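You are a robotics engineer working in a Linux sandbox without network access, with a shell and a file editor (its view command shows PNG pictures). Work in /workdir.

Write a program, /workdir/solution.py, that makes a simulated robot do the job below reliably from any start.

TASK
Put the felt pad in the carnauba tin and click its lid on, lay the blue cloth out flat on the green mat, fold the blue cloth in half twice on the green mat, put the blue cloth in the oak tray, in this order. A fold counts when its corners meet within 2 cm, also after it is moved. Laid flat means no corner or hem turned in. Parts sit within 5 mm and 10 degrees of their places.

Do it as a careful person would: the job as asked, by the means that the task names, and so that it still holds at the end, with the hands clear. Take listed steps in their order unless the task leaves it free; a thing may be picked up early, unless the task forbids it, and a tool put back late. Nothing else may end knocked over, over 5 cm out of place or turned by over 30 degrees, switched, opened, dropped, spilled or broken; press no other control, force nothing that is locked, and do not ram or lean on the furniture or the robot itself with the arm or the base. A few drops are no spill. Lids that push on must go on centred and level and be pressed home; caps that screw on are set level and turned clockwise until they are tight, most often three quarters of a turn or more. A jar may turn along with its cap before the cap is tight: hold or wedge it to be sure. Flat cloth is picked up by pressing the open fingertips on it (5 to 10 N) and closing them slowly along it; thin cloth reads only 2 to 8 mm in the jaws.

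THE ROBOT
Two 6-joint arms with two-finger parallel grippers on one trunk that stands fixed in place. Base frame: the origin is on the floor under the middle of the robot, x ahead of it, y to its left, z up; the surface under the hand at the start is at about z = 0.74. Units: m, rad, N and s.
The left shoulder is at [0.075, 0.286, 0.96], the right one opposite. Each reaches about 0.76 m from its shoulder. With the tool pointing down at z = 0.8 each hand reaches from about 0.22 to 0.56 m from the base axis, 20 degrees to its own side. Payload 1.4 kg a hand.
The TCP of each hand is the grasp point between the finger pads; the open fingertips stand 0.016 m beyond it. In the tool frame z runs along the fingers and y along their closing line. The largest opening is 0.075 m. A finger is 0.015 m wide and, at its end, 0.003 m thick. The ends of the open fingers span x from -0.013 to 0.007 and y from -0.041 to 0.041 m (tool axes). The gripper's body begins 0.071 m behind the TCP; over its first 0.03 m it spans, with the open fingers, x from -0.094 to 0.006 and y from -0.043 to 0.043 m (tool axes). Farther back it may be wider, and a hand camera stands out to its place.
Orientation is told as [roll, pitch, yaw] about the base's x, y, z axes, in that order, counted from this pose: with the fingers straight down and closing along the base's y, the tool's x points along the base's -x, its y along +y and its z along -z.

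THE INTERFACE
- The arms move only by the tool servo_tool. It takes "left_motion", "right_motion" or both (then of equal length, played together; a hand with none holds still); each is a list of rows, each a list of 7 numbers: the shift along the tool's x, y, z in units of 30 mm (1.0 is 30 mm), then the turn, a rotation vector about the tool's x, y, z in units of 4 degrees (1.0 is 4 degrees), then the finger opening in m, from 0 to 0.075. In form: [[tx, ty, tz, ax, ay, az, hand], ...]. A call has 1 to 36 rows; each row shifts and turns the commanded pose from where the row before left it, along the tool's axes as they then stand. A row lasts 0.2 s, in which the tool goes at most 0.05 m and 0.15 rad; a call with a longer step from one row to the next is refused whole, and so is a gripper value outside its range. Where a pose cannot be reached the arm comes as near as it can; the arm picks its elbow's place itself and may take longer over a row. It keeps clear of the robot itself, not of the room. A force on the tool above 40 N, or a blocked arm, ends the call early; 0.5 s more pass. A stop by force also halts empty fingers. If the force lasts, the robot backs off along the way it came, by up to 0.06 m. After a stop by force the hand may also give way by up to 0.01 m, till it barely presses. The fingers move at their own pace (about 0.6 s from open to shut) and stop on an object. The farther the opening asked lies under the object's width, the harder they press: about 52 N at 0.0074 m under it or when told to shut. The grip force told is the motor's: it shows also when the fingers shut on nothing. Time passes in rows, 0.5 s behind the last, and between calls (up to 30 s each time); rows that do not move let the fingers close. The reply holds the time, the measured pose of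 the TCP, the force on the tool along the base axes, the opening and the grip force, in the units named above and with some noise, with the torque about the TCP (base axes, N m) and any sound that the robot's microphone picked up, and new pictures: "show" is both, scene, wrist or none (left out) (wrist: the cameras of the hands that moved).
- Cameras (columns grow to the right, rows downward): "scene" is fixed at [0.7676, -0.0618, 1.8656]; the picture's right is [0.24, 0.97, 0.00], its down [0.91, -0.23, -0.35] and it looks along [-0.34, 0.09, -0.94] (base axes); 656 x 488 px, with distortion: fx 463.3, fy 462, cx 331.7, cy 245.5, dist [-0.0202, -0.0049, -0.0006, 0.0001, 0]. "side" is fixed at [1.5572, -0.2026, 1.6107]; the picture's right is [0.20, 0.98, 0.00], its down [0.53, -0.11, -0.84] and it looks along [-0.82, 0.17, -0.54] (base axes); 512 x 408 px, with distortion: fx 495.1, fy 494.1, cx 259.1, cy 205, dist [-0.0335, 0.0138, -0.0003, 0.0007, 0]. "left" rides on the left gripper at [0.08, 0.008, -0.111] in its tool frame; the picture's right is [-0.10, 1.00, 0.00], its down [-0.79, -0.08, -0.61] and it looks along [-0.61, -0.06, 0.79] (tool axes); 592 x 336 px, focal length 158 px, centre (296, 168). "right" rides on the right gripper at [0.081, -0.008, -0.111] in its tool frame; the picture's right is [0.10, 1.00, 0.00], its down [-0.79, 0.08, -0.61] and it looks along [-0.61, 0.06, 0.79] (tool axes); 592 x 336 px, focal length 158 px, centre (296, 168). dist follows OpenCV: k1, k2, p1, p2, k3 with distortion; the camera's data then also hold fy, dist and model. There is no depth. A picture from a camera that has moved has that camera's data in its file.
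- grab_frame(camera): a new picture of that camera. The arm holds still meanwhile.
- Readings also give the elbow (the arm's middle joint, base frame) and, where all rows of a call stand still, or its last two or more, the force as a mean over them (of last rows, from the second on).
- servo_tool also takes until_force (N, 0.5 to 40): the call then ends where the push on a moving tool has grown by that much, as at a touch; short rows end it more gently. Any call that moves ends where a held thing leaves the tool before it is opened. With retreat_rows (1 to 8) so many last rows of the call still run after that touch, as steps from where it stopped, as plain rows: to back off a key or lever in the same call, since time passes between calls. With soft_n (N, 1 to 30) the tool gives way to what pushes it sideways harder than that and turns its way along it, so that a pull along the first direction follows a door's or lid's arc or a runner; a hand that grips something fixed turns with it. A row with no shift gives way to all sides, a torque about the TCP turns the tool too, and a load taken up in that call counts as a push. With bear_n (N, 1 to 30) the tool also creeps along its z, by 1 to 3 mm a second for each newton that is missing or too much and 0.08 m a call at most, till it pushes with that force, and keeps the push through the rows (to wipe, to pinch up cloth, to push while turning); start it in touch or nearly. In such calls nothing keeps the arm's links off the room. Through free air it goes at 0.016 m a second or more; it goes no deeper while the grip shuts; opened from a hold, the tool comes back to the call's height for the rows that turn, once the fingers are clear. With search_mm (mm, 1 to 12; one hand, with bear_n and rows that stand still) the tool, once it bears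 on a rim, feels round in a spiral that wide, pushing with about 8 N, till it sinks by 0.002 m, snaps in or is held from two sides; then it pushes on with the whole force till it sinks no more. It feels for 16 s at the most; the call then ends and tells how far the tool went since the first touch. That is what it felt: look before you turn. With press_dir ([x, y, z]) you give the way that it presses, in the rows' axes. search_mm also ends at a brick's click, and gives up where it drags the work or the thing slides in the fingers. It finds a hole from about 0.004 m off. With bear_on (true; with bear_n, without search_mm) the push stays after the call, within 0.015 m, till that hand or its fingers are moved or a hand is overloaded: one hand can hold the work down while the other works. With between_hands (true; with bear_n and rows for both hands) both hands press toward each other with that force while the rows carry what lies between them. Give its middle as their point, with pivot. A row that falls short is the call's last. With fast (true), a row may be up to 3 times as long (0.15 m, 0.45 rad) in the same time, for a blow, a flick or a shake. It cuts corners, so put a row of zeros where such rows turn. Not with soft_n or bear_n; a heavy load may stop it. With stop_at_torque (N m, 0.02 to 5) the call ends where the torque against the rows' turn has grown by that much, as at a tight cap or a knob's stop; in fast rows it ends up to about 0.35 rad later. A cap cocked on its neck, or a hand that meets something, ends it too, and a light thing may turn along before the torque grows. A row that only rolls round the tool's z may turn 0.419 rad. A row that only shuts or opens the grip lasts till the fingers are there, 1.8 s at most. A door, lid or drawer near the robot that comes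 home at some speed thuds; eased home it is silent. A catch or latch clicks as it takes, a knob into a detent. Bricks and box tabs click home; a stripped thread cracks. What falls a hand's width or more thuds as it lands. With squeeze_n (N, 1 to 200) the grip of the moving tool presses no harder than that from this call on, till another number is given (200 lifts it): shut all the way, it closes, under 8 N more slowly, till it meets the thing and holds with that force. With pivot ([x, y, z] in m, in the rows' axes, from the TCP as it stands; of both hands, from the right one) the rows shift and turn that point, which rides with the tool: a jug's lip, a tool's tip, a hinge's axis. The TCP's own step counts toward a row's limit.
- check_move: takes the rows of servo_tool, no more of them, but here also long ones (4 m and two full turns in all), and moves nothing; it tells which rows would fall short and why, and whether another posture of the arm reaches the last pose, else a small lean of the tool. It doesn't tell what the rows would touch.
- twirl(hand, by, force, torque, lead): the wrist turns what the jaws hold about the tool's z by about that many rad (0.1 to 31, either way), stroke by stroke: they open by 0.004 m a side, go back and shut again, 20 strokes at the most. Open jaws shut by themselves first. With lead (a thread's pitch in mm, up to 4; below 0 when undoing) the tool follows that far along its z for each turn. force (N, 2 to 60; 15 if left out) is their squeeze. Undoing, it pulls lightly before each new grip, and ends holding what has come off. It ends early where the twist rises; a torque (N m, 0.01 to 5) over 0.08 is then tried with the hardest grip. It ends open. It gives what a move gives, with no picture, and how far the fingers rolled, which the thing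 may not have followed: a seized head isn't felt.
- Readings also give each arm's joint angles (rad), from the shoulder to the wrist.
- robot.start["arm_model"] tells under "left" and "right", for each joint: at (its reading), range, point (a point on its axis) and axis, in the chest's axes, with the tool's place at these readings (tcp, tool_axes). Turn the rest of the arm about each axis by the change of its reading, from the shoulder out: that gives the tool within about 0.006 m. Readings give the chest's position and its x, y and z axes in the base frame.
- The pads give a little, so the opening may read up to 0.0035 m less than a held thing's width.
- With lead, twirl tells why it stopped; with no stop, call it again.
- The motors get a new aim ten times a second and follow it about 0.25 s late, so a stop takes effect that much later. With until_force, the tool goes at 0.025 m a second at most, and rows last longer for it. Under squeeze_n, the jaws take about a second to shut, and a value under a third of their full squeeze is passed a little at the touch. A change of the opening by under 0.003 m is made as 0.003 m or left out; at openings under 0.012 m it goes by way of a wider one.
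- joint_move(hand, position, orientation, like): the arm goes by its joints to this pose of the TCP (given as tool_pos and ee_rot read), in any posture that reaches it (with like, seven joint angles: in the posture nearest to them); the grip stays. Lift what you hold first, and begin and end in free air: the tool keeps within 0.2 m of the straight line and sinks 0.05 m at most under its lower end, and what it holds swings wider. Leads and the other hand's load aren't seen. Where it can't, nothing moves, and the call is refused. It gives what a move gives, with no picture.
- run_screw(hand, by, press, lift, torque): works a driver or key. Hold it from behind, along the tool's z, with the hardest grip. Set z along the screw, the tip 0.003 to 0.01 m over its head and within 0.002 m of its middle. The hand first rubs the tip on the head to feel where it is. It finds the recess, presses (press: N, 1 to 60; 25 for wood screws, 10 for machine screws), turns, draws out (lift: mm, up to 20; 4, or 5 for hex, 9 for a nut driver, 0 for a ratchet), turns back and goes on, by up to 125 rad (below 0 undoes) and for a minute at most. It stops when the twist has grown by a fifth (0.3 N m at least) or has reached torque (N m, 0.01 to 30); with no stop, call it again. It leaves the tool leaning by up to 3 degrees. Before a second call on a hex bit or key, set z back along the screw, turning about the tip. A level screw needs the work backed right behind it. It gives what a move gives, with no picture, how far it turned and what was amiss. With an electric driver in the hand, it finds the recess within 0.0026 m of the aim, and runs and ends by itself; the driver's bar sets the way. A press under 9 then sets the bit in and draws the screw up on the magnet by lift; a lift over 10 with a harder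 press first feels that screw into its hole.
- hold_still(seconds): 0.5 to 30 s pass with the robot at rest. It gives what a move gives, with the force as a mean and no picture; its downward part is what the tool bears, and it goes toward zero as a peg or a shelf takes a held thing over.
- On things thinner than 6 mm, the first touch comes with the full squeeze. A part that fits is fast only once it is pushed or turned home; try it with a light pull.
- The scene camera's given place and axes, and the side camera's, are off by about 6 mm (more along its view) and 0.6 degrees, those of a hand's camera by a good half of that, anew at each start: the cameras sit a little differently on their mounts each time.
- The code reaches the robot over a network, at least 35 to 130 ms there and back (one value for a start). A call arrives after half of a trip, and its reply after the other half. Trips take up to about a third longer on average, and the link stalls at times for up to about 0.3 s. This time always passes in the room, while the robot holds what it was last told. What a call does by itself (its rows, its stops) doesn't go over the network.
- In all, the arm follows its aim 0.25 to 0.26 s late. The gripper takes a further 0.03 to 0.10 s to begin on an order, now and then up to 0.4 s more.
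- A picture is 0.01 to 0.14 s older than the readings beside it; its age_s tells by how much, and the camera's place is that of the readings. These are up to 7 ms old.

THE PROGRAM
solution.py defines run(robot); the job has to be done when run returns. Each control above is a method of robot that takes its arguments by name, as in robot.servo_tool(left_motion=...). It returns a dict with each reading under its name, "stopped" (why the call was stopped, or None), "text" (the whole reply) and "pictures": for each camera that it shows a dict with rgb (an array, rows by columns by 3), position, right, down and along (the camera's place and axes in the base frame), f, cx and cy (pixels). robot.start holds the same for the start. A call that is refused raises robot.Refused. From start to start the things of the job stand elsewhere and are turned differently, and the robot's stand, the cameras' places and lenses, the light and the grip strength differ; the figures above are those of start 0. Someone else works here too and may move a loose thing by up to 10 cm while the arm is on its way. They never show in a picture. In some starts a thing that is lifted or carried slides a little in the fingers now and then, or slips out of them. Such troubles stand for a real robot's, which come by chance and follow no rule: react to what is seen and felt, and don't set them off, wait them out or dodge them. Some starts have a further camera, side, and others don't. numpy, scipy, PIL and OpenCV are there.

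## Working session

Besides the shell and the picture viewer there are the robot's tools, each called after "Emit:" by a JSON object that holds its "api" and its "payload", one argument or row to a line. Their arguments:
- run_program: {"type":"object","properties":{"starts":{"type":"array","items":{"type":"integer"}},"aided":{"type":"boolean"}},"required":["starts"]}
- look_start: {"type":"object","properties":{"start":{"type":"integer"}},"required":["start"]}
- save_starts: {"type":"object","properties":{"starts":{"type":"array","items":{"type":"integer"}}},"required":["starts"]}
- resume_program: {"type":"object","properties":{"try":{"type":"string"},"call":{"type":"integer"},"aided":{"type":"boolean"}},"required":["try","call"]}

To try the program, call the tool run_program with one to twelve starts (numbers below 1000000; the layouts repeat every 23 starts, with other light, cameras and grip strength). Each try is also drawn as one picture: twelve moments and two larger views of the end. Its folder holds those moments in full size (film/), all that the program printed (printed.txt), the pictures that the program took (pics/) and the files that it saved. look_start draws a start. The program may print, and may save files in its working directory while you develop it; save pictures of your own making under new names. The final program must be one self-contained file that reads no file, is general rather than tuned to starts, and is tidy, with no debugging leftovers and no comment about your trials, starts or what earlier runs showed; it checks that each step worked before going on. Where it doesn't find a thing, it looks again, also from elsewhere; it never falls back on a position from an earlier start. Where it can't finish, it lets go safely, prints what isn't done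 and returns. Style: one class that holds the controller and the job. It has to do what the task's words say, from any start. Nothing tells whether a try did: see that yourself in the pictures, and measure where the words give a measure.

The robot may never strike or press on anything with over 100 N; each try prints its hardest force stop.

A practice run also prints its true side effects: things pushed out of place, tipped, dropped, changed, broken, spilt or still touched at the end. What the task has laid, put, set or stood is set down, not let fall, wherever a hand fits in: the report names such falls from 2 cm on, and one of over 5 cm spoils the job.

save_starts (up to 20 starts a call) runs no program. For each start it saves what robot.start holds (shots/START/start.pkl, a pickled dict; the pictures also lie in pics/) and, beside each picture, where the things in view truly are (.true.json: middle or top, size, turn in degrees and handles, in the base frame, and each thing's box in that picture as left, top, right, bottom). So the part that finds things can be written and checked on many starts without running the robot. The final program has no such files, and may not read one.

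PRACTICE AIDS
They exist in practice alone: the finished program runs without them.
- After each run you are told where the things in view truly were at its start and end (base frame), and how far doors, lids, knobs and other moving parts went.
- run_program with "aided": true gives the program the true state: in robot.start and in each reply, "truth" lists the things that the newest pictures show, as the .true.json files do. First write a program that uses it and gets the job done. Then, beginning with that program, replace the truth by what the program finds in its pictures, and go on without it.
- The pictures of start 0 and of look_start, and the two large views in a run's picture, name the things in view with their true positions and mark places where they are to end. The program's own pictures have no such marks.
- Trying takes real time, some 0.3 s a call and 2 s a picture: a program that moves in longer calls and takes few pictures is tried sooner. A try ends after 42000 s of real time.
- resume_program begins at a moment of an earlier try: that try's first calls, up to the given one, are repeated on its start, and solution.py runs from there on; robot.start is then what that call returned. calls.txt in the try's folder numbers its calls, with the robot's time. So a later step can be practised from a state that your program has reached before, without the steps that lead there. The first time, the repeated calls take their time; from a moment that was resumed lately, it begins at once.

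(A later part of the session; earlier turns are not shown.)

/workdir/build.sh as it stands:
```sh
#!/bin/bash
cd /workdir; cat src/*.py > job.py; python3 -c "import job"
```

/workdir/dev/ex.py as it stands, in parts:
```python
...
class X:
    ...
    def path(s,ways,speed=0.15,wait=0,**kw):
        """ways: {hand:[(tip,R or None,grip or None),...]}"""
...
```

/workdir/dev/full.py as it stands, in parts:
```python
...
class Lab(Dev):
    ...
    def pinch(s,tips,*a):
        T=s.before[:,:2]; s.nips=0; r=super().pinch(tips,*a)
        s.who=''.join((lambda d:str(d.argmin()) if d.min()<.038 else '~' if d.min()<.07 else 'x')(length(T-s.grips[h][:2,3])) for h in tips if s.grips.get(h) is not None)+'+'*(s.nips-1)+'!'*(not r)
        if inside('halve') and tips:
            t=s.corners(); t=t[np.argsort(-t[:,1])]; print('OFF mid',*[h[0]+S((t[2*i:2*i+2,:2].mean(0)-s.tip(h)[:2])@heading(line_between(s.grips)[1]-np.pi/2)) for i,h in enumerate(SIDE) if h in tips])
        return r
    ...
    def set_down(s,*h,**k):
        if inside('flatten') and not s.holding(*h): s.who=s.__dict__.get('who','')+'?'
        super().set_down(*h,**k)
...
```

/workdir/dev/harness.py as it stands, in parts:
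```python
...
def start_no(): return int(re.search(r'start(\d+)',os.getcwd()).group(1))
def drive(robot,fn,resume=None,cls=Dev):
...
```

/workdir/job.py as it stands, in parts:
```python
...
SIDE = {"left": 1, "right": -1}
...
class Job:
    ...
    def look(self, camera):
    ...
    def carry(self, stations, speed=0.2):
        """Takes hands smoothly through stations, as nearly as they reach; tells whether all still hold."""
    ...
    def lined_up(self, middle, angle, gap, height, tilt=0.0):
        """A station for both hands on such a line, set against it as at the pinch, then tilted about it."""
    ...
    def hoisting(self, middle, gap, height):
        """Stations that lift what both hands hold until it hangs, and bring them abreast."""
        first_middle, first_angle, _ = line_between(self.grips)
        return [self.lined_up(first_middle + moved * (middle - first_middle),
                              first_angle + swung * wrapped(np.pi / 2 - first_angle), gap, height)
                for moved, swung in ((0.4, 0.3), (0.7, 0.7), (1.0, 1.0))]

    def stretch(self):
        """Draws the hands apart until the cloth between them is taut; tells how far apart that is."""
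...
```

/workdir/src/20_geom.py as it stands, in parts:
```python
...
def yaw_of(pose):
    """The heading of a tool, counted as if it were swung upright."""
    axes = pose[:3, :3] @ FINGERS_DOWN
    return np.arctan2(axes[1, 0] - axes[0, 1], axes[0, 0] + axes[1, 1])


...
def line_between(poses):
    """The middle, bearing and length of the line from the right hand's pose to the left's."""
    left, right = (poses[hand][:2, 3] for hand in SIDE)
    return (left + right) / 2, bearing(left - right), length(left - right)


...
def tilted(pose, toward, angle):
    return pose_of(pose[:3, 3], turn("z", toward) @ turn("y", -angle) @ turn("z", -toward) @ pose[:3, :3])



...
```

```bash
cd /workdir && cat src/50_ctrl.py
```

```text
# ---------------------------------------------------------------- controller and job

class Job:
    """Drives both arms and does the job. A step that cannot be finished raises RuntimeError."""

    def __init__(self, robot):
        self.robot = robot
        self.clicked = False
        self.note(robot.start)
        self.aim = dict(self.read)
        self.grips = {}
        self.mount = {}
        self.opening = {hand: OPEN for hand in SIDE}
        self.errors = {hand: USUAL_ERRORS.copy() for hand in SIDE}
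        self.scene_error = np.zeros(6)
        self.tint = {}
        self.gripper = {}
        self.scene = self.mat = self.spot = self.tray = self.home = self.entry = self.tin = self.square = None

    # ------------------------------------------------------------ moving

    def note(self, reply):
        self.reading, self.read = reply, {}
        self.clicked |= any(sound in str(reply.get("heard")) for sound in ("snap", "click"))
        for hand in SIDE:
            axes = Rotation.from_euler("xyz", reply[hand + "_ee_rot"]).as_matrix() @ FINGERS_DOWN
            self.read[hand] = pose_of(reply[hand + "_tool_pos"] + TIP_BEYOND_TCP * axes[:, 2], axes)

    def corrected(self, hand, read):
        return true_pose(hand, arm_joints(hand, read), self.errors[hand])

    def as_read(self, hand, pose):
        """What the arm reads when the hand is truly at this pose."""
        read = pose
        for _ in range(3):
            joints = arm_joints(hand, read)
            read = arm_pose(hand, joints) @ np.linalg.inv(true_pose(hand, joints, self.errors[hand])) @ pose
        return read

    def pose(self, hand):
        return self.corrected(hand, self.read[hand])

    def aimed(self, hand):
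        return self.corrected(hand, self.aim[hand])

    def tip(self, hand):
        return self.pose(hand)[:3, 3]

    def width(self, hand):
        return self.reading[hand + "_gripper_width"]

    def squeeze(self, hand):
        return self.reading[hand + "_grasp_force"]

    def can_reach(self, hand, pose):
        return has_room(pose) and reaches(hand, self.as_read(hand, pose))

    def reaching(self, hand, point, lean=0.1, yaw=None):
        """A pose with level fingertips that leans as near to the given angle as the arm allows, or None."""
        yaw = outward(hand, point) if yaw is None else yaw
        poses = (leaning(point, yaw, lean + more) for more in TILTS)
        return next((pose for pose in poses if self.can_reach(hand, pose)), None)

    def nearest_to(self, hand, pose):
        """The pose in reach that comes nearest to this one: tilted if need be, else drawn in."""
        inward = at_height(unit([0.4, 0.3 * SIDE[hand]] - pose[:2, 3]), 0.1)
        for back, tilt in product(np.arange(0, 0.3, 0.01), TILTS):
            near = tilted(shifted(pose, back * inward), outward(hand, pose[:3, 3]), tilt)
            roll = SIDE[hand] * arm_joints(hand, near)[5]
            near = near @ nudge([0, 0, 0, 0, 0, roll - np.clip(roll, -1.8, 1.8)])
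            if reaches(hand, near) and self.can_reach(hand, near):
                return near
        raise RuntimeError("a place lies out of reach")

    def play(self, tracks, **options):
        """Sends each hand's list of (pose as read, opening); tells whether it ran to its end.

        A call also ends where cloth merely shifts in the fingers: then the rest is played.
        """
        while all(tracks.values()):
            motions = {hand + "_motion": [] for hand in tracks}
            for hand, track in tracks.items():
                for pose, opening in track[:MOST_ROWS]:
                    motions[hand + "_motion"].append(row_between(self.aim[hand], pose, opening))
                    self.aim[hand], self.opening[hand] = pose, opening
            self.note(self.robot.servo_tool(**motions, **options))
            shift = re.search(r"row (\d+).*left the tool", self.reading["stopped"] or "")
            tracks = {hand: track[int(shift[1]) - 1 if shift else MOST_ROWS:] for hand, track in tracks.items()}
            if self.reading["stopped"] or "out of reach" in self.reading["text"]:
                for hand in SIDE:
                    self.aim_here(hand)
                if not shift:
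                    return False
                count = max(rows_between(self.aim[hand], track[0][0], 0.15) for hand, track in tracks.items())
                tracks = {hand: [(blend(self.aim[hand], track[0][0], row / count), track[0][1])
                                 for row in range(1, count)] + track for hand, track in tracks.items()}
        return True

    def aim_here(self, hand):
        """Makes the hand's present pose its aim, which is unknown after a call that ended early."""
        self.aim[hand] = self.read[hand]
        with suppress(self.robot.Refused):
            self.note(self.robot.joint_move(hand=hand, position=self.reading[hand + "_tool_pos"],
                                            orientation=self.reading[hand + "_ee_rot"],
                                            like=self.reading[hand + "_joint angles"]))

    def move(self, ways, speed=0.22, opening=None, rows=1, rest=0, calm=False, **options):
        """Moves hands together, each straight through its list of poses (None: stay).

        The fingers go to the opening over the first stretch; a stretch has at least so many rows.
        """
        tracks = {hand: [] for hand in ways}
        now = {hand: (self.aim[hand], self.opening[hand]) for hand in ways}
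        for stretch in zip(*ways.values()):
            goals = {hand: now[hand][0] if pose is None else within_limits(hand, self.as_read(hand, pose))
                     for hand, pose in zip(ways, stretch)}
            count = max(rows, *(rows_between(now[hand][0], goal, speed) for hand, goal in goals.items()))
            for hand, goal in goals.items():
                pose, gap = now[hand]
                change = 0 if opening is None else opening - gap
                tracks[hand] += [(blend(pose, goal, row / count), gap + change * row / count)
                                 for row in range(1, count + 1)]
                now[hand] = tracks[hand][-1]
        if calm:
            tracks = {hand: calmed([(self.aim[hand], self.opening[hand])] + track) for hand, track in tracks.items()}
        return self.play({hand: track + track[-1:] * rest for hand, track in tracks.items()}, **options)

    def go(self, hand, *poses, **options):
        return self.move({hand: poses}, **options)

    def settle(self, goals, within=0.0015, tries=3):
        """Works off what friction leaves between free hands and goals near them."""
        for _ in range(tries):
            misses = {hand: goal[:3, 3] - self.tip(hand) for hand, goal in goals.items()}
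            misses = {hand: miss for hand, miss in misses.items() if within < length(miss) < 0.03}
            if not misses:
                return
            self.play({hand: [(shifted(self.aim[hand], 0.85 * miss), self.opening[hand])] * 2
                       for hand, miss in misses.items()})

    def travel(self, goals, height=TABLE + 0.11, **options):
        """Takes hands to their goals, crossing the bench at no less than this height and coming down slowly."""
        ways = {}
        for hand, goal in goals.items():
            if length((self.aim[hand] - self.read[hand])[:3, 3]) > 0.02:
                self.aim_here(hand)
            start = self.aimed(hand)
            joints = np.linspace(arm_joints(hand, start), arm_joints(hand, goal), 4)
            way = [start] + [arm_pose(hand, between) for between in joints[1:-1]] + [goal]
            ways[hand] = [shifted(pose, UP * max(0, height - pose[2, 3])) for pose in way]
            ways[hand] += [shifted(goal, UP * np.clip(height - goal[2, 3], 0, above)) for above in (0.04, 0.02, 0)]
        return self.move(ways, **options)

    def park(self, *hands):
        """Opens the hands and swings them out to the sides, clear of the scene camera's view."""
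        goals = {hand: self.reaching(hand, [0.18, 0.55 * SIDE[hand], 0.98]) for hand in hands or SIDE}
        goals = {hand: goal for hand, goal in goals.items() if length(goal[:3, 3] - self.tip(hand)) > 0.03}
        if goals and not self.travel(goals, opening=OPEN):
            for hand, goal in 2 * list(goals.items()):
                self.go(hand, shifted(self.pose(hand), 0.08 * unit(self.tip(hand) - self.tip(OTHER[hand])) * [1, 1, 0]))
                self.travel({hand: goal}, opening=OPEN)

    # ------------------------------------------------------------ looking

    def look(self, camera):
        picture = self.robot.grab_frame(camera=camera)["pictures"][camera]
        rgb = np.asarray(picture["rgb"], np.float32)
        dist = picture.get("dist")
        view = {"rgb": rgb, "grey": rgb.mean(axis=2), "pose": camera_pose(picture),
                "focal": np.array([picture["f"], picture.get("fy") or picture["f"]]),
                "centre": np.array([picture["cx"], picture["cy"]]),
                "dist": np.zeros(5) if dist is None else np.array(dist, float),
                "blind": self.gripper.get(camera, np.zeros(rgb.shape[:2], bool))}
        if camera in SIDE:
            mount = self.mount.setdefault(camera, np.linalg.inv(self.read[camera]) @ view["pose"])
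            self.read[camera] = view["pose"] @ np.linalg.inv(mount)  # a hand may creep on after a call
            view["joints"] = arm_joints(camera, self.read[camera])
            view["pose"] = self.pose(camera) @ mount @ nudge(self.errors[camera][16:])
        else:
            view["pose"] = view["pose"] @ nudge(self.scene_error)
        if self.tint.get(camera) is None:
            self.tint[camera] = mat_tint(view, self.mat)
        tint = self.tint[camera]
        view["colour"] = chroma(rgb) - ((-0.15, -0.22) if tint is None else tint)
        view["blue"] = view["colour"][..., 1] - view["colour"][..., 0]
        return view

    def calibrate(self):
        """Finds the mat, then fits the scene camera and both arms to its edges."""
        for hand in SIDE:
            self.look(hand)
        self.park()
        for _ in range(3):
            self.tint.clear()
            view = self.look("scene")
            self.mat = find_mat(view)
            if self.mat is not None:
                break
        else:
            raise RuntimeError("the green mat was not found")
        self.fit_scene_camera(view)
        views = {hand: [] for hand in SIDE}
        for ahead, aside, height, twist, lean in ((-0.08, 0.32, 0.15, -0.7, 0.0), (0.1, 0.22, 0.16, -0.3, 0.3),
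                                                  (0.0, 0.15, 0.2, 0.8, 0.2), (-0.1, 0.15, 0.16, 0.2, -0.1),
                                                  (-0.1, 0.2, 0.13, -0.1, 0.6)):
            goals = {}
            for hand, side in SIDE.items():
                point = at_height(from_frame(self.mat, [ahead, aside * side]), TABLE + height)
                goals[hand] = self.nearest_to(hand, leaning(point, outward(hand, point) + twist * side, lean))
            self.travel(goals, rest=1)
            for hand in SIDE:
                views[hand].append(self.look(hand))
        for hand in SIDE:
            self.fit_arm(hand, views[hand])

    def fit_scene_camera(self, view):
        rays = sight_lines(view, mat_edge(view))
        spread = np.array([0.006, 0.006, 0.012, 0.01, 0.01, 0.01])

        def misfit(error):
            pixels = off_mat_edge(view["pose"] @ nudge(error * spread), rays, self.mat) * view["focal"][0]
            return np.r_[2 * pixels, error]

        self.scene_error = spread * least_squares(misfit, np.zeros(6), loss="soft_l1").x

    def fit_arm(self, hand, views):
        mount = self.mount[hand]
        self.gripper[hand], tips = gripper_shape(views, project({**views[0], "pose": mount}, OPEN_TIPS))
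        sightings = [(view["joints"], sight_lines(view, mat_edge(view))) for view in views]

        def misfit(scaled, tolerance):
            errors = USUAL_ERRORS + ERROR_SPREAD * scaled
            camera = mount @ nudge(errors[16:])
            pixels = views[0]["focal"][0] * np.concatenate(
                [off_mat_edge(true_pose(hand, joints, errors) @ camera, rays, self.mat)
                 for joints, rays in sightings])
            off_tips = project({**views[0], "pose": camera}, OPEN_TIPS) - tips
            return np.r_[scaled, 3 * off_tips.ravel(), 0.6 * tolerance * np.arctan(pixels / tolerance)]

        scaled = np.zeros(len(USUAL_ERRORS))
        for tolerance in (15, 4, 1.5):
            fit = least_squares(misfit, scaled, args=(tolerance,), ftol=1e-3, max_nfev=15)
            scaled = fit.x
        self.errors[hand] = USUAL_ERRORS + ERROR_SPREAD * scaled
        return np.median(abs(fit.fun[len(scaled):])) / 0.6
```

```bash
cd /workdir && cat src/42_cloth_vision.py; sed -n 1,150p src/20_geom.py
```

```text
# ---------------------------------------------------------------- the cloth in pictures

def cloth_outline(view, mat):
    """Places 2 mm apart round the cloth, anticlockwise; None if it does not show."""
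    places = grid(mat[:2] + [0.0, 0.05], 0.6, 0.002)
    blue = (from_above(view, "blue", places, TABLE + 0.003) > BLUE) & (into_frame(mat, places)[..., 0] > -MAT / 2 - 0.05)
    mask = largest_patch(morph(morph(blue, cv2.MORPH_OPEN, 1), cv2.MORPH_CLOSE, 5))
    if mask.sum() < 1000:
        return None
    line = ndimage.gaussian_filter1d(outlines(mask)[0], 1.5, axis=0, mode="wrap")
    line = places[0, 0] + 0.002 * line[:, ::-1]
    along = np.cumsum(length(line - np.roll(line, 1, axis=0)))
    steps = np.arange(0, along[-1], 0.002)
    return np.stack([np.interp(steps, along, part, period=along[-1]) for part in line.T], axis=-1)


def spread_of(outline):
    """The share of the cloth's area that its outline covers."""
    return cv2.contourArea(outline.astype(np.float32)) / CLOTH ** 2


def tips_of(outline):
    """Where the outline juts out: place, inner angle and the way inward."""
    ahead = unit(np.roll(outline, -20, axis=0) - np.roll(outline, -4, axis=0))
    behind = unit(np.roll(outline, 20, axis=0) - np.roll(outline, 4, axis=0))
    angles = (bearing(behind) - bearing(ahead)) % (2 * np.pi)
    chords = length(np.roll(outline, -14, axis=0) - np.roll(outline, 14, axis=0))
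    sharpest = (chords == ndimage.minimum_filter1d(chords, 21, mode="wrap")) & (angles < 2.6)
    return [Tip(outline[index], angles[index], heading(bearing(ahead[index]) + angles[index] / 2))
            for index in np.flatnonzero(sharpest)]


def near_any(tip, places):
    return any(length(tip.place - place) < 0.06 for place in places)


def pairs_of(outline, spent):
    """Pairs of tips for the two hands, first those that are most like neighbouring corners.

    Tips at places that are spent count less. Each pair tells whether the cloth lies beyond it.
    """
    pairs = []
    for left, right in permutations(tips_of(outline), 2):
        hem, bulge = left.place - right.place, aside(left.place, right.place, outline)
        if abs(bearing(hem) - np.pi / 2) < 1.3 and 0.18 < length(hem) < 1.12 * CLOTH:
            flaws = (abs(length(hem) - CLOTH) + min(bulge.max(), -bulge.min()) + 0.01 * (bulge.mean() < 0)
                     + 0.04 * (abs(left.angle - np.pi / 2) + abs(right.angle - np.pi / 2))
                     + 0.02 * (near_any(left, spent) + near_any(right, spent)) ** 3)
            pairs.append((flaws, {"left": left, "right": right}, bulge.mean() > 0))
    limit = 0.3 if spread_of(outline) > 0.6 else 0.19
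    return [(tips, beyond) for flaws, tips, beyond in sorted(pairs, key=lambda pair: pair[0]) if flaws < limit]


def four_corners(outline):
    """Corners of the four straight sides that fit the outline, and how far it strays from them."""
    box = cv2.boxPoints(cv2.minAreaRect(outline.astype(np.float32) * 1000)) / 1000
    corners = box[np.argsort(bearing(box - box.mean(axis=0)))].astype(float)
    corners = np.roll(corners, -np.argmax([unit(second - first)[0] for first, second in sides_of(corners)]), axis=0)
    for _ in range(3):
        gaps = abs(np.array([aside(first, second, outline) for first, second in sides_of(corners)]))
        lines = []
        for side in range(4):
            points = outline[gaps.argmin(axis=0) == side].astype(np.float32) * 1000
            if len(points) < 10:
                return corners, CLOTH
            dx, dy, x, y = cv2.fitLine(points, cv2.DIST_L1, 0, 0.01, 0.01).ravel()
            lines.append([dy, -dx, (dx * y - dy * x) / 1000])
        crossings = np.cross(np.roll(lines, 1, axis=0), lines)
        if abs(crossings[:, 2]).min() < 0.5:
            return corners, CLOTH
        corners = (crossings[:, :2] / crossings[:, 2:]).astype(float)
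    return corners, max(gaps.min(axis=0).max(), 0.7 * length(outline[:, None] - corners).min(axis=0).max())


def corner_tip(corners, index):
    ways = unit(corners[[index - 1, (index + 1) % 4]] - corners[index])
    return Tip(corners[index], np.pi / 2, unit(ways.sum(axis=0)))


def side_middle(view, first, second):
    """The middle of a side of the cloth: at the woven stripe next to halfway, where one shows."""
    middle, along = (first + second) / 2, unit(second - first)
    steps, depths = np.arange(-0.024, 0.0241, 0.001), np.linspace(0.008, 0.03, 12)
    places = middle + steps[:, None, None] * along + depths[:, None] * heading(bearing(along) + np.pi / 2)
    light = sample(view["rgb"][..., 0], project(view, at_height(places, TABLE + 0.004))).mean(axis=1)
    light = ndimage.gaussian_filter1d(light, 2)
    return middle + steps[light.argmax()] * along * (light.max() > 1.15 * np.median(light))


def halving_line(view, corners):
    """A tip for each hand at the middles of the left and right sides, such that the hands face each other."""
    right, left = side_middle(view, *corners[:2]), side_middle(view, *corners[2:])
    across = unit(right - left)
    return {"left": Tip(left, np.pi, across, bearing(across)), "right": Tip(right, np.pi, -across, bearing(-across))}


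def outer_corners(view, tip, height, fan=0.5):
    """The two of the cloth's own corners that lie farthest to either side of a tip of several layers."""
    places = grid(tip.place, 0.07, 0.001)
    mask = largest_patch(morph(from_above(view, "blue", places, height) > 0.7 * BLUE, cv2.MORPH_CLOSE, 3))
    if not mask.any():
        raise RuntimeError("the corner of the cloth was not found")
    ways = heading(bearing(-tip.inward) + np.array([-fan, fan]))
    return places[mask][(places[mask] @ ways.T).argmax(axis=0)]


def between_corners(view, corners, hand):
    """The place halfway between the two corners on a hand's side, as its camera shows them."""
    tips = [corner_tip(corners, index) for index in ((2, 3) if hand == "left" else (0, 1))]
    return np.mean([outer_corners(view, tip, TABLE + 0.003) for tip in tips], axis=(0, 1))


def top_corner(view, corners, height):
    """How well the stripes on the folded cloth match a flat quarter of it, and where they put its own corner."""
    stripes = np.exp(-((abs(np.arange(-0.068, 0.069, 0.002)) - CLOTH / 12) / 0.003) ** 2).astype(np.float32)
    fits = []
    for angle in bearing(corners[0] - corners[2]) - np.pi / 4 + np.linspace(-0.2, 0.2, 17):
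        frame = np.r_[corners.mean(axis=0), angle]
        places = at_height(from_frame(frame, grid([0, 0], 0.094, 0.002)), height)
        light = np.nan_to_num(sample(view["rgb"][..., 0], project(view, places)))
        scores = cv2.matchTemplate(cv2.morphologyEx(light, cv2.MORPH_TOPHAT, disc(3)),
                                   np.maximum.outer(stripes, stripes), cv2.TM_CCOEFF_NORMED)
        shift = 0.002 * np.array(np.unravel_index(scores.argmax(), scores.shape)) - 0.026
        fits.append((scores.max(), from_frame(frame, shift + CLOTH / 4)))
    return max(fits, key=lambda fit: fit[0])


def shortfalls(outline):
    """How far the outline stays short of each of its four corners."""
    return length(outline[:, None] - four_corners(outline)[0]).min(axis=0)


def is_open(outline):
    """Whether all four sides of the cloth show, whatever its corners do."""
    return spread_of(outline) > 0.78 and abs(side_lengths(four_corners(outline)[0]) - CLOTH).max() < 0.05


def misshape(outline, size):
    """How far an outline is from a rectangle of this size along x and y."""
    corners, stray = four_corners(outline)
    return max(stray, abs(side_lengths(corners) - np.tile(size, 2)).max() / 2)


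# ---------------------------------------------------------------- geometry

def turn(axis, angle):
    """Rotation about the x, y or z axis."""
    i, j = {"x": (1, 2), "y": (2, 0), "z": (0, 1)}[axis]
    matrix = np.eye(3)
    matrix[i, i] = matrix[j, j] = np.cos(angle)
    matrix[j, i], matrix[i, j] = np.sin(angle), -np.sin(angle)
    return matrix


def pose_of(point, axes):
    pose = np.eye(4)
    pose[:3, :3], pose[:3, 3] = axes, point
    return pose


def nudge(values):
    """The pose made by a shift and a rotation vector."""
    return pose_of(values[:3], cv2.Rodrigues(np.array(values[3:6], float))[0])


def placed(pose, point):
    return pose_of(point, pose[:3, :3])


def shifted(pose, shift):
    return placed(pose, pose[:3, 3] + shift)


def raised(poses, height):
    return {hand: shifted(pose, height * UP) for hand, pose in poses.items()}


def yaw_of(pose):
    """The heading of a tool, counted as if it were swung upright."""
    axes = pose[:3, :3] @ FINGERS_DOWN
    return np.arctan2(axes[1, 0] - axes[0, 1], axes[0, 0] + axes[1, 1])


def carried(pose, points):
    return np.asarray(points) @ pose[:3, :3].T + pose[:3, 3]


def turn_between(first, second):
    return Rotation.from_matrix(first[:3, :3].T @ second[:3, :3]).as_rotvec()


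def blend(first, second, part):
    axes = first[:3, :3] @ cv2.Rodrigues(turn_between(first, second) * part)[0]
    return pose_of(first[:3, 3] * (1 - part) + second[:3, 3] * part, axes)


def at_height(points, height):
    points = np.asarray(points, float)[..., :2]
    return np.concatenate([points, np.full(points.shape[:-1] + (1,), height)], axis=-1)


def length(vectors):
    return np.linalg.norm(vectors, axis=-1)


def unit(vectors):
    return vectors / (length(vectors)[..., None] + 1e-12)


def heading(angle):
    return np.stack([np.cos(angle), np.sin(angle)], axis=-1)


def bearing(vector):
    return np.arctan2(vector[..., 1], vector[..., 0])


def wrapped(angle, period=2 * np.pi):
    return (angle + period / 2) % period - period / 2


def from_frame(frame, points):
    """Points told in a frame (x, y, yaw) on the table, as places on the table."""
    return np.asarray(points) @ turn("z", frame[2])[:2, :2].T + frame[:2]


def into_frame(frame, points):
    return (np.asarray(points)[..., :2] - frame[:2]) @ turn("z", frame[2])[:2, :2]


def rectangle(frame, size):
    """Corners in the order near right, far right, far left, near left (at yaw 0)."""
    return from_frame(frame, np.array([[-1, -1], [1, -1], [1, 1], [-1, 1]]) * np.asarray(size) / 2)


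def line_between(poses):
    """The middle, bearing and length of the line from the right hand's pose to the left's."""
    left, right = (poses[hand][:2, 3] for hand in SIDE)
    return (left + right) / 2, bearing(left - right), length(left - right)


def sides_of(corners):
    return zip(corners, np.roll(corners, -1, axis=0))


def side_lengths(corners):
    return length(np.roll(corners, -1, axis=0) - corners)


def aside(first, second, points):
    """How far points lie to the left of the line from first to second."""
    return (points - first) @ heading(bearing(second - first) + np.pi / 2)


# ---------------------------------------------------------------- arms

def shoulder(hand):
    return np.array([0.06, 0.3 * SIDE[hand], 0.96])


def arm_pose(hand, joints):
    side = SIDE[hand]
    slopes = np.array([joints[1], joints[1] + joints[2] - ELBOW_SET, joints[1:4].sum()])
    links = np.array([UPPER_ARM, FOREARM, WRIST])
    swing = turn("z", -side * joints[0])
    wrist = swing @ [0.02 + links @ np.sin(slopes), 0, links @ np.cos(slopes)]
    axes = (swing @ turn("y", slopes[2] - np.pi) @ turn("x", side * (joints[4] - np.pi / 2))
            @ turn("z", side * joints[5]) @ FINGERS_DOWN)
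    return pose_of(shoulder(hand) + wrist + axes @ TIP_FROM_WRIST, axes)


def arm_joints(hand, pose):
    side = SIDE[hand]
    wrist = carried(pose, -TIP_FROM_WRIST) - shoulder(hand)
    swing = bearing(wrist)
    axes = turn("z", -swing) @ pose[:3, :3] @ FINGERS_DOWN
    lean = -np.arctan2(axes[0, 2], axes[2, 2])
    tilt = -np.arcsin(np.clip(axes[1, 2], -1, 1))
    roll = np.arctan2(axes[1, 0], axes[1, 1])
    out = length(wrist[:2]) - 0.02 - WRIST * np.sin(lean)
    up = wrist[2] + WRIST * np.cos(lean)
    cosine = (out ** 2 + up ** 2 - UPPER_ARM ** 2 - FOREARM ** 2) / (2 * UPPER_ARM * FOREARM)
    bend = np.arccos(np.clip(cosine, -1, 1))
    lift = np.arctan2(out, up) - np.arctan2(FOREARM * np.sin(bend), UPPER_ARM + FOREARM * np.cos(bend))
    elbow = bend + ELBOW_SET
    return np.array([-side * swing, lift, elbow, np.pi - lean - lift - elbow,
                     np.pi / 2 + side * tilt, side * roll])


def reaches(hand, pose):
    joints = arm_joints(hand, pose)
    return bool((joints > JOINTS_LOW).all() and (joints < JOINTS_HIGH).all())
```

```bash
cd /workdir && sed -n 150,230p src/20_geom.py; cat > solution.py <<'E'
import sys; sys.path.insert(0,'/workdir/dev')
from full import *
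class X(Lab):
    cap=620
    lays=0
    def check_square(s): pass
    def tidy_up(s): pass
    def stow_cloth(s):
        try: super().stow_cloth()
        except RuntimeError: pass
    def lay_out(self, tips, way):
        self.lays+=1; inward=way[-1][0][0]<way[0][0][0]; lean=0.6*((self.lays+start_no())%2)*inward*(self.did=='a')
        self.did+='io'[not inward]+'L'*bool(lean)
        if self.pinch(tips):
            gap = max(line_between(self.grips)[2] - 0.035, 0.16)
            if self.carry(self.hoisting(way[0][0], gap, way[0][1] + 0.015)):
                gap = self.stretch() - 0.008
            spare = [0, max(0, gap - 0.3) / 2]
            st=[self.lined_up(place + spare, np.pi / 2, gap, height) for place, height in way]
            st[-2:]=[{h:tilted(p,yaw_of(p),lean) for h,p in each.items()} for each in st[-2:]]
            self.carry(st, 0.16)
            for h in SIDE: self.look(h,'le')
        self.set_down(*SIDE)
def run(robot): drive(robot,lambda j:j.run(),cls=X)
E
./build.sh
```

```text
def within_limits(hand, pose):
    joints, low = arm_joints(hand, pose), JOINTS_LOW - JOINTS_SPARE
    drawn_in = max(0, low[2] - joints[2]) * np.array([0, -0.5, 1, -0.5, 0, 0])
    return arm_pose(hand, np.clip(joints + drawn_in, low, JOINTS_HIGH + JOINTS_SPARE))


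def has_room(pose):
    """Whether a hand and its camera keep clear of the bench and of the robot's chest."""
    (x, y, z), camera = pose[:3, 3], carried(pose, HAND_CAMERA)
    off_chest = z > 0.9 or ((x > 0.235 or abs(y) > 0.48) and (camera[0] > 0.183 or abs(camera[1]) > 0.48))
    return off_chest and camera[2] > TABLE + 0.03


def true_pose(hand, joints, errors):
    """Where the hand is when its joints read so."""
    wrist_load = 1.3 * np.sin(joints[1:4].sum())
    elbow_load = wrist_load + 5 * np.sin(joints[1] + joints[2] - ELBOW_SET)
    shoulder_load = elbow_load + 8 * np.sin(joints[1])
    sag = [0, errors[6] * shoulder_load, errors[7] * elbow_load,
           errors[8] * wrist_load + errors[9] * np.tanh(10 * wrist_load), 0, 0]
    pose = shifted(arm_pose(hand, joints + errors[:6] + sag), -shoulder(hand))
    return shifted(nudge(errors[10:16]) @ pose, shoulder(hand))


def pushing(hand, pose, force):
    """The aim at which the soft joints bear on the fingertips with this force, and with no other."""
    joints = arm_joints(hand, pose)
    levers = [(arm_pose(hand, joints + 1e-4 * step) - arm_pose(hand, joints))[:3, 3] / 1e-4 for step in np.eye(6)]
    return arm_pose(hand, joints + np.array(levers) @ force / JOINT_STIFFNESS)


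def pressed(poses, force):
    return {hand: pushing(hand, pose, -force * UP) for hand, pose in poses.items()}


def row_between(first, second, opening):
    """The row of servo_tool that leads from one pose to the next."""
    tcp = [0, 0, -TIP_BEYOND_TCP]
    shift = (carried(second, tcp) - carried(first, tcp)) @ first[:3, :3]
    return np.r_[shift / ROW_SHIFT, turn_between(first, second) / ROW_TURN, np.clip(opening, 0, OPEN)].tolist()


def rows_between(first, second, speed):
    return 1 + int(max(length(second[:3, 3] - first[:3, 3]) / (speed * ROW_TIME),
                       length(turn_between(first, second)) / 0.14))


def calmed(track):
    """A track of (pose, opening) averaged over one swing of the hanging cloth, so that it sets off none."""
    track = track[:1] + track + track[-1:] * 2
    points = ndimage.uniform_filter1d([pose[:3, 3] for pose, _ in track], 5, axis=0, mode="nearest")
    return [(placed(pose, point), opening) for (pose, opening), point in zip(track, points)]


def outward(hand, point):
    return bearing(np.asarray(point)[:2] - shoulder(hand)[:2])


def leaning(point, yaw, lean):
    """Fingertips level with each other, leaning from straight down toward the heading yaw."""
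    return pose_of(point, turn("z", yaw) @ turn("y", -lean) @ FINGERS_DOWN)


def turned(pose, angle):
    return pose_of(pose[:3, 3], turn("z", angle) @ pose[:3, :3])


def tilted(pose, toward, angle):
    return pose_of(pose[:3, 3], turn("z", toward) @ turn("y", -angle) @ turn("z", -toward) @ pose[:3, :3])



def facing(hand, frame, offset, lean, tilt):
    """A pose ahead, inward and up from a frame, with the fingers leaning inward and tilted ahead."""
    point = at_height(from_frame(frame, [offset[0], -SIDE[hand] * offset[1]]), TABLE + offset[2])
    return tilted(leaning(point, frame[2] - SIDE[hand] * np.pi / 2, lean), frame[2], tilt)
```

Emit:
{"api": "run_program", "payload": {
  "starts": [0,1,2,3,4,6,8,12,15,16,17,21],
  "aided": true
}}

```text
start 0: the program ran to its end; ended at 637 s after 375 calls; force stops 0; side effects: none; picture: runs/189_start0/film.png
truly, at the start (base frame, m): felt pad middle [0.379, -0.412, 0.757], turned 95.0 degrees; carnauba tin lid middle [0.506, -0.334, 0.765], turned 5.0 degrees; blue cloth middle [0.497, 0.381, 0.759], its own corners [[0.464, 0.439, 0.741], [0.408, 0.352, 0.753], [0.602, 0.358, 0.741], [0.563, 0.501, 0.741]], 25% lying open; green mat top [0.47, 0.02, 0.74], turned -90.0 degrees; oak tray top [0.355, -0.394, 0.748], turned 95.0 degrees; oak tray middle [0.397, -0.39, 0.756], turned 95.0 degrees; carnauba wax tin middle [0.515, -0.429, 0.769], turned 95.0 degrees
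truly, at the end (base frame, m): felt pad middle [0.515, -0.431, 0.777], turned 101.0 degrees; carnauba tin lid middle [0.516, -0.429, 0.787], turned -6.0 degrees; blue cloth middle [0.441, -0.005, 0.742], its own corners [[0.306, 0.154, 0.741], [0.612, 0.142, 0.752], [0.579, -0.161, 0.743], [0.285, -0.149, 0.759]], 86% lying open; green mat top [0.47, 0.02, 0.74], turned -90.0 degrees; oak tray top [0.355, -0.394, 0.748], turned 95.0 degrees; oak tray middle [0.397, -0.39, 0.756], turned 95.0 degrees; carnauba wax tin middle [0.516, -0.429, 0.769], turned 97.0 degrees
EXC Exception('cap') real 1506 cpu 11

start 1: the program ran to its end; ended at 434 s after 251 calls; force stops 0; side effects: none; picture: runs/189_start1/film.png
truly, at the start (base frame, m): felt pad middle [0.47, -0.484, 0.757], turned -41.0 degrees; carnauba tin lid middle [0.431, -0.628, 0.765], turned -131.0 degrees; blue cloth middle [0.507, 0.168, 0.761], its own corners [[0.46, 0.208, 0.741], [0.419, 0.128, 0.759], [0.609, 0.141, 0.741], [0.541, 0.289, 0.741]], 24% lying open; green mat top [0.52, -0.13, 0.74], turned -90.0 degrees; oak tray top [0.499, -0.48, 0.748], turned -41.0 degrees; carnauba wax tin middle [0.359, -0.566, 0.769], turned -41.0 degrees; oak tray middle [0.472, -0.512, 0.756], turned -41.0 degrees
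truly, at the end (base frame, m): felt pad middle [0.361, -0.568, 0.777], turned -60.0 degrees; carnauba tin lid middle [0.36, -0.566, 0.787], turned -74.0 degrees; blue cloth middle [0.504, -0.483, 0.753], its own corners [[0.499, -0.371, 0.75], [0.499, -0.37, 0.754], [0.511, -0.374, 0.756], [0.498, -0.384, 0.768]], 26% lying open; green mat top [0.52, -0.13, 0.74], turned -90.0 degrees; oak tray top [0.499, -0.48, 0.748], turned -41.0 degrees; carnauba wax tin middle [0.36, -0.566, 0.769], turned -43.0 degrees; oak tray middle [0.472, -0.512, 0.756], turned -41.0 degrees
 real 1014 cpu 9

start 2: the program ran to its end; ended at 597 s after 341 calls; force stops 0; side effects: none; picture: runs/189_start2/film.png
truly, at the start (base frame, m): felt pad middle [0.4, -0.487, 0.757], turned -152.0 degrees; carnauba tin lid middle [0.28, -0.398, 0.765], turned 118.0 degrees; blue cloth middle [0.446, 0.201, 0.76], its own corners [[0.408, 0.254, 0.741], [0.347, 0.184, 0.757], [0.532, 0.161, 0.741], [0.526, 0.308, 0.741]], 24% lying open; green mat top [0.42, -0.18, 0.74], turned -90.0 degrees; oak tray top [0.392, -0.515, 0.748], turned -152.0 degrees; carnauba wax tin middle [0.364, -0.354, 0.769], turned -152.0 degrees; oak tray middle [0.373, -0.478, 0.756], turned -152.0 degrees
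truly, at the end (base frame, m): felt pad middle [0.36, -0.414, 0.777], turned -133.0 degrees; carnauba tin lid middle [0.359, -0.414, 0.787], turned 134.0 degrees; blue cloth middle [0.406, -0.58, 0.753], its own corners [[0.453, -0.478, 0.759], [0.451, -0.476, 0.758], [0.437, -0.487, 0.76], [0.454, -0.483, 0.759]], 26% lying open; green mat top [0.42, -0.18, 0.74], turned -90.0 degrees; oak tray top [0.39, -0.575, 0.748], turned -151.0 degrees; oak tray middle [0.369, -0.539, 0.756], turned -151.0 degrees; carnauba wax tin middle [0.359, -0.414, 0.769], turned -152.0 degrees
 real 1368 cpu 12

start 3: the program ran to its end; ended at 626 s after 343 calls; force stops 0; side effects: none; picture: runs/189_start3/film.png
truly, at the start (base frame, m): felt pad middle [0.401, -0.523, 0.757], turned -14.0 degrees; carnauba tin lid middle [0.433, -0.668, 0.765], turned -104.0 degrees; blue cloth middle [0.461, 0.138, 0.758], its own corners [[0.41, 0.177, 0.741], [0.369, 0.083, 0.746], [0.565, 0.102, 0.741], [0.507, 0.263, 0.741]], 27% lying open; green mat top [0.42, -0.18, 0.74], turned -90.0 degrees; oak tray top [0.426, -0.506, 0.748], turned -14.0 degrees; carnauba wax tin middle [0.34, -0.646, 0.769], turned -14.0 degrees; oak tray middle [0.416, -0.547, 0.756], turned -14.0 degrees
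truly, at the end (base frame, m): felt pad middle [0.427, -0.646, 0.777], turned -29.0 degrees; carnauba tin lid middle [0.425, -0.646, 0.787], turned -82.0 degrees; blue cloth middle [0.517, -0.132, 0.742], its own corners [[0.351, 0.024, 0.748], [0.664, 0.024, 0.76], [0.689, -0.283, 0.742], [0.373, -0.3, 0.747]], 93% lying open; green mat top [0.42, -0.18, 0.74], turned -90.0 degrees; oak tray top [0.511, -0.506, 0.748], turned -14.0 degrees; carnauba wax tin middle [0.425, -0.646, 0.769], turned -11.0 degrees; oak tray middle [0.501, -0.547, 0.756], turned -14.0 degrees
EXC Exception('cap') real 1469 cpu 16

start 4: the program ran to its end; ended at 636 s after 366 calls; force stops 0; side effects: none; picture: runs/189_start4/film.png
truly, at the start (base frame, m): felt pad middle [0.512, -0.299, 0.757], turned 146.0 degrees; carnauba tin lid middle [0.533, -0.151, 0.765], turned 56.0 degrees; blue cloth middle [0.575, 0.292, 0.76], its own corners [[0.563, 0.361, 0.741], [0.483, 0.311, 0.752], [0.651, 0.264, 0.742], [0.685, 0.324, 0.741]], 22% lying open; green mat top [0.52, -0.03, 0.74], turned -90.0 degrees; oak tray top [0.484, -0.306, 0.748], turned 146.0 degrees; oak tray middle [0.507, -0.271, 0.756], turned 146.0 degrees
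truly, at the end (base frame, m): felt pad middle [0.608, -0.333, 0.777], turned 162.0 degrees; carnauba tin lid middle [0.609, -0.331, 0.787], turned 49.0 degrees; blue cloth middle [0.531, 0.001, 0.742], its own corners [[0.382, -0.156, 0.741], [0.381, 0.154, 0.75], [0.687, 0.155, 0.741], [0.696, -0.16, 0.741]], 91% lying open; green mat top [0.52, -0.03, 0.74], turned -90.0 degrees; oak tray top [0.481, -0.436, 0.748], turned 147.0 degrees; oak tray middle [0.504, -0.4, 0.756], turned 147.0 degrees
EXC Exception('cap') real 1393 cpu 12

start 6: the program ran to its end; ended at 522 s after 315 calls; force stops 0; side effects: none; picture: runs/189_start6/film.png
truly, at the start (base frame, m): felt pad middle [0.442, -0.314, 0.757], turned 86.0 degrees; carnauba tin lid middle [0.579, -0.257, 0.765], turned -4.0 degrees; blue cloth middle [0.55, 0.362, 0.76], its own corners [[0.511, 0.409, 0.741], [0.453, 0.322, 0.748], [0.643, 0.351, 0.741], [0.58, 0.49, 0.741]], 23% lying open; green mat top [0.47, 0.02, 0.74], turned -90.0 degrees; oak tray top [0.421, -0.293, 0.748], turned 86.0 degrees; oak tray middle [0.463, -0.295, 0.756], turned 86.0 degrees; carnauba wax tin middle [0.574, -0.352, 0.769], turned 86.0 degrees
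truly, at the end (base frame, m): felt pad middle [0.537, -0.392, 0.777], turned 85.0 degrees; carnauba tin lid middle [0.537, -0.392, 0.787], turned -13.0 degrees; blue cloth middle [0.38, -0.322, 0.755], its own corners [[0.477, -0.273, 0.753], [0.442, -0.236, 0.768], [0.452, -0.241, 0.755], [0.457, -0.252, 0.754]], 26% lying open; green mat top [0.47, 0.02, 0.74], turned -90.0 degrees; oak tray top [0.383, -0.335, 0.748], turned 87.0 degrees; oak tray middle [0.425, -0.337, 0.756], turned 87.0 degrees; carnauba wax tin middle [0.537, -0.392, 0.769], turned 89.0 degrees
 real 1221 cpu 11

start 8: the program ran to its end; ended at 646 s after 363 calls; force stops 0; side effects: none; picture: runs/189_start8/film.png
truly, at the start (base frame, m): felt pad middle [0.447, -0.412, 0.757], turned -5.0 degrees; carnauba tin lid middle [0.499, -0.552, 0.765], turned -95.0 degrees; blue cloth middle [0.511, 0.252, 0.758], its own corners [[0.465, 0.295, 0.741], [0.431, 0.206, 0.763], [0.603, 0.267, 0.741], [0.583, 0.37, 0.741]], 25% lying open; green mat top [0.47, -0.03, 0.74], turned -90.0 degrees; oak tray top [0.469, -0.392, 0.748], turned -5.0 degrees; carnauba wax tin middle [0.405, -0.543, 0.769], turned -5.0 degrees; oak tray middle [0.465, -0.434, 0.756], turned -5.0 degrees
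truly, at the end (base frame, m): felt pad middle [0.497, -0.543, 0.777], turned -20.0 degrees; carnauba tin lid middle [0.494, -0.543, 0.787], turned -70.0 degrees; blue cloth middle [0.56, -0.008, 0.744], its own corners [[0.643, -0.156, 0.741], [0.434, -0.167, 0.753], [0.401, 0.145, 0.743], [0.641, 0.14, 0.767]], 78% lying open; green mat top [0.47, -0.03, 0.74], turned -90.0 degrees; oak tray top [0.553, -0.39, 0.748], turned -4.0 degrees; carnauba wax tin middle [0.494, -0.543, 0.769], turned -1.0 degrees
EXC Exception('cap') real 1458 cpu 13

start 12: the program ran to its end; ended at 721 s after 407 calls; force stops 0; side effects: none; picture: runs/189_start12/film.png
truly, at the start (base frame, m): felt pad middle [0.382, -0.345, 0.757], turned 147.0 degrees; carnauba tin lid middle [0.4, -0.197, 0.765], turned 57.0 degrees; blue cloth middle [0.4, 0.231, 0.76], its own corners [[0.376, 0.287, 0.741], [0.306, 0.224, 0.741], [0.427, 0.244, 0.786], [0.46, 0.341, 0.741]], 21% lying open; green mat top [0.42, -0.08, 0.74], turned -90.0 degrees; oak tray top [0.353, -0.352, 0.748], turned 147.0 degrees; oak tray middle [0.376, -0.317, 0.756], turned 147.0 degrees; carnauba wax tin middle [0.48, -0.248, 0.769], turned 147.0 degrees
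truly, at the end (base frame, m): felt pad middle [0.552, -0.368, 0.777], turned 165.0 degrees; carnauba tin lid middle [0.552, -0.368, 0.787], turned 50.0 degrees; blue cloth middle [0.438, -0.482, 0.754], its own corners [[0.41, -0.377, 0.752], [0.409, -0.379, 0.75], [0.41, -0.385, 0.758], [0.42, -0.372, 0.75]], 25% lying open; green mat top [0.42, -0.08, 0.74], turned -90.0 degrees; oak tray top [0.43, -0.479, 0.748], turned 150.0 degrees; oak tray middle [0.451, -0.442, 0.756], turned 150.0 degrees
 real 1705 cpu 14

start 15: the program ran to its end; ended at 456 s after 273 calls; force stops 0; side effects: none; picture: runs/189_start15/film.png
truly, at the start (base frame, m): felt pad middle [0.542, -0.405, 0.757], turned 150.0 degrees; carnauba tin lid middle [0.552, -0.257, 0.765], turned 60.0 degrees; blue cloth middle [0.541, 0.337, 0.76], its own corners [[0.52, 0.39, 0.741], [0.455, 0.349, 0.757], [0.607, 0.346, 0.743], [0.605, 0.453, 0.741]], 22% lying open; green mat top [0.52, -0.03, 0.74], turned -90.0 degrees; oak tray top [0.514, -0.415, 0.748], turned 150.0 degrees; oak tray middle [0.535, -0.378, 0.756], turned 150.0 degrees
truly, at the end (base frame, m): felt pad middle [0.632, -0.311, 0.777], turned 169.0 degrees; carnauba tin lid middle [0.634, -0.31, 0.787], turned 41.0 degrees; blue cloth middle [0.516, -0.419, 0.753], its own corners [[0.476, -0.32, 0.76], [0.479, -0.315, 0.749], [0.478, -0.315, 0.751], [0.485, -0.315, 0.755]], 25% lying open; green mat top [0.52, -0.03, 0.74], turned -90.0 degrees; oak tray top [0.514, -0.422, 0.748], turned 151.0 degrees
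 real 1008 cpu 11

start 16: the program ran to its end; ended at 803 s after 437 calls; force stops 0; side effects: none; picture: runs/189_start16/film.png
truly, at the start (base frame, m): felt pad middle [0.563, -0.334, 0.757], turned -63.0 degrees; carnauba tin lid middle [0.472, -0.453, 0.765], turned -153.0 degrees; blue cloth middle [0.628, 0.244, 0.757], its own corners [[0.571, 0.268, 0.741], [0.553, 0.182, 0.758], [0.742, 0.267, 0.741], [0.665, 0.367, 0.741]], 27% lying open; green mat top [0.57, -0.13, 0.74], turned -90.0 degrees; oak tray top [0.591, -0.342, 0.748], turned -63.0 degrees; carnauba wax tin middle [0.43, -0.368, 0.769], turned -63.0 degrees; oak tray middle [0.554, -0.361, 0.756], turned -63.0 degrees
truly, at the end (base frame, m): felt pad middle [0.411, -0.489, 0.777], turned -70.0 degrees; carnauba tin lid middle [0.41, -0.488, 0.787], turned -156.0 degrees; blue cloth middle [0.578, -0.467, 0.753], its own corners [[0.621, -0.363, 0.758], [0.629, -0.375, 0.765], [0.616, -0.375, 0.766], [0.62, -0.363, 0.75]], 24% lying open; green mat top [0.57, -0.13, 0.74], turned -90.0 degrees; oak tray top [0.57, -0.456, 0.748], turned -61.0 degrees; carnauba wax tin middle [0.41, -0.488, 0.769], turned -63.0 degrees; oak tray middle [0.533, -0.476, 0.756], turned -61.0 degrees
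 real 1735 cpu 17

start 17: the program ran to its end; ended at 639 s after 387 calls; force stops 0; side effects: none; picture: runs/189_start17/film.png
truly, at the start (base frame, m): felt pad middle [0.519, -0.381, 0.757], turned 158.0 degrees; carnauba tin lid middle [0.508, -0.233, 0.765], turned 68.0 degrees; blue cloth middle [0.437, 0.286, 0.759], its own corners [[0.415, 0.345, 0.741], [0.347, 0.279, 0.747], [0.501, 0.28, 0.741], [0.501, 0.408, 0.741]], 22% lying open; green mat top [0.47, -0.08, 0.74], turned -90.0 degrees; oak tray top [0.492, -0.394, 0.748], turned 158.0 degrees; oak tray middle [0.508, -0.355, 0.756], turned 158.0 degrees
truly, at the end (base frame, m): felt pad middle [0.595, -0.348, 0.777], turned 172.0 degrees; carnauba tin lid middle [0.595, -0.348, 0.787], turned 34.0 degrees; blue cloth middle [0.407, -0.068, 0.745], its own corners [[0.257, 0.084, 0.741], [0.515, 0.041, 0.744], [0.548, -0.239, 0.745], [0.286, -0.203, 0.741]], 81% lying open; green mat top [0.47, -0.08, 0.74], turned -90.0 degrees; oak tray top [0.489, -0.474, 0.748], turned 158.0 degrees; oak tray middle [0.505, -0.435, 0.756], turned 158.0 degrees
EXC Exception('cap') real 1469 cpu 12

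start 21: the program ran to its end; ended at 503 s after 304 calls; force stops 0; side effects: none; picture: runs/189_start21/film.png
truly, at the start (base frame, m): felt pad middle [0.504, -0.333, 0.757], turned -21.0 degrees; carnauba tin lid middle [0.517, -0.482, 0.765], turned -111.0 degrees; blue cloth middle [0.523, 0.199, 0.757], its own corners [[0.497, 0.255, 0.741], [0.431, 0.195, 0.761], [0.625, 0.15, 0.743], [0.619, 0.284, 0.741]], 26% lying open; green mat top [0.52, -0.08, 0.74], turned -90.0 degrees; oak tray top [0.531, -0.32, 0.748], turned -21.0 degrees; carnauba wax tin middle [0.428, -0.448, 0.769], turned -21.0 degrees; oak tray middle [0.516, -0.359, 0.756], turned -21.0 degrees
truly, at the end (base frame, m): felt pad middle [0.434, -0.525, 0.777], turned -38.0 degrees; carnauba tin lid middle [0.432, -0.526, 0.787], turned -53.0 degrees; blue cloth middle [0.532, -0.397, 0.753], its own corners [[0.487, -0.294, 0.755], [0.485, -0.295, 0.749], [0.485, -0.303, 0.761], [0.488, -0.3, 0.763]], 26% lying open; green mat top [0.52, -0.08, 0.74], turned -90.0 degrees; oak tray top [0.533, -0.398, 0.748], turned -21.0 degrees; carnauba wax tin middle [0.432, -0.526, 0.769], turned -21.0 degrees; oak tray middle [0.518, -0.437, 0.756], turned -21.0 degrees
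 real 1129 cpu 12
```

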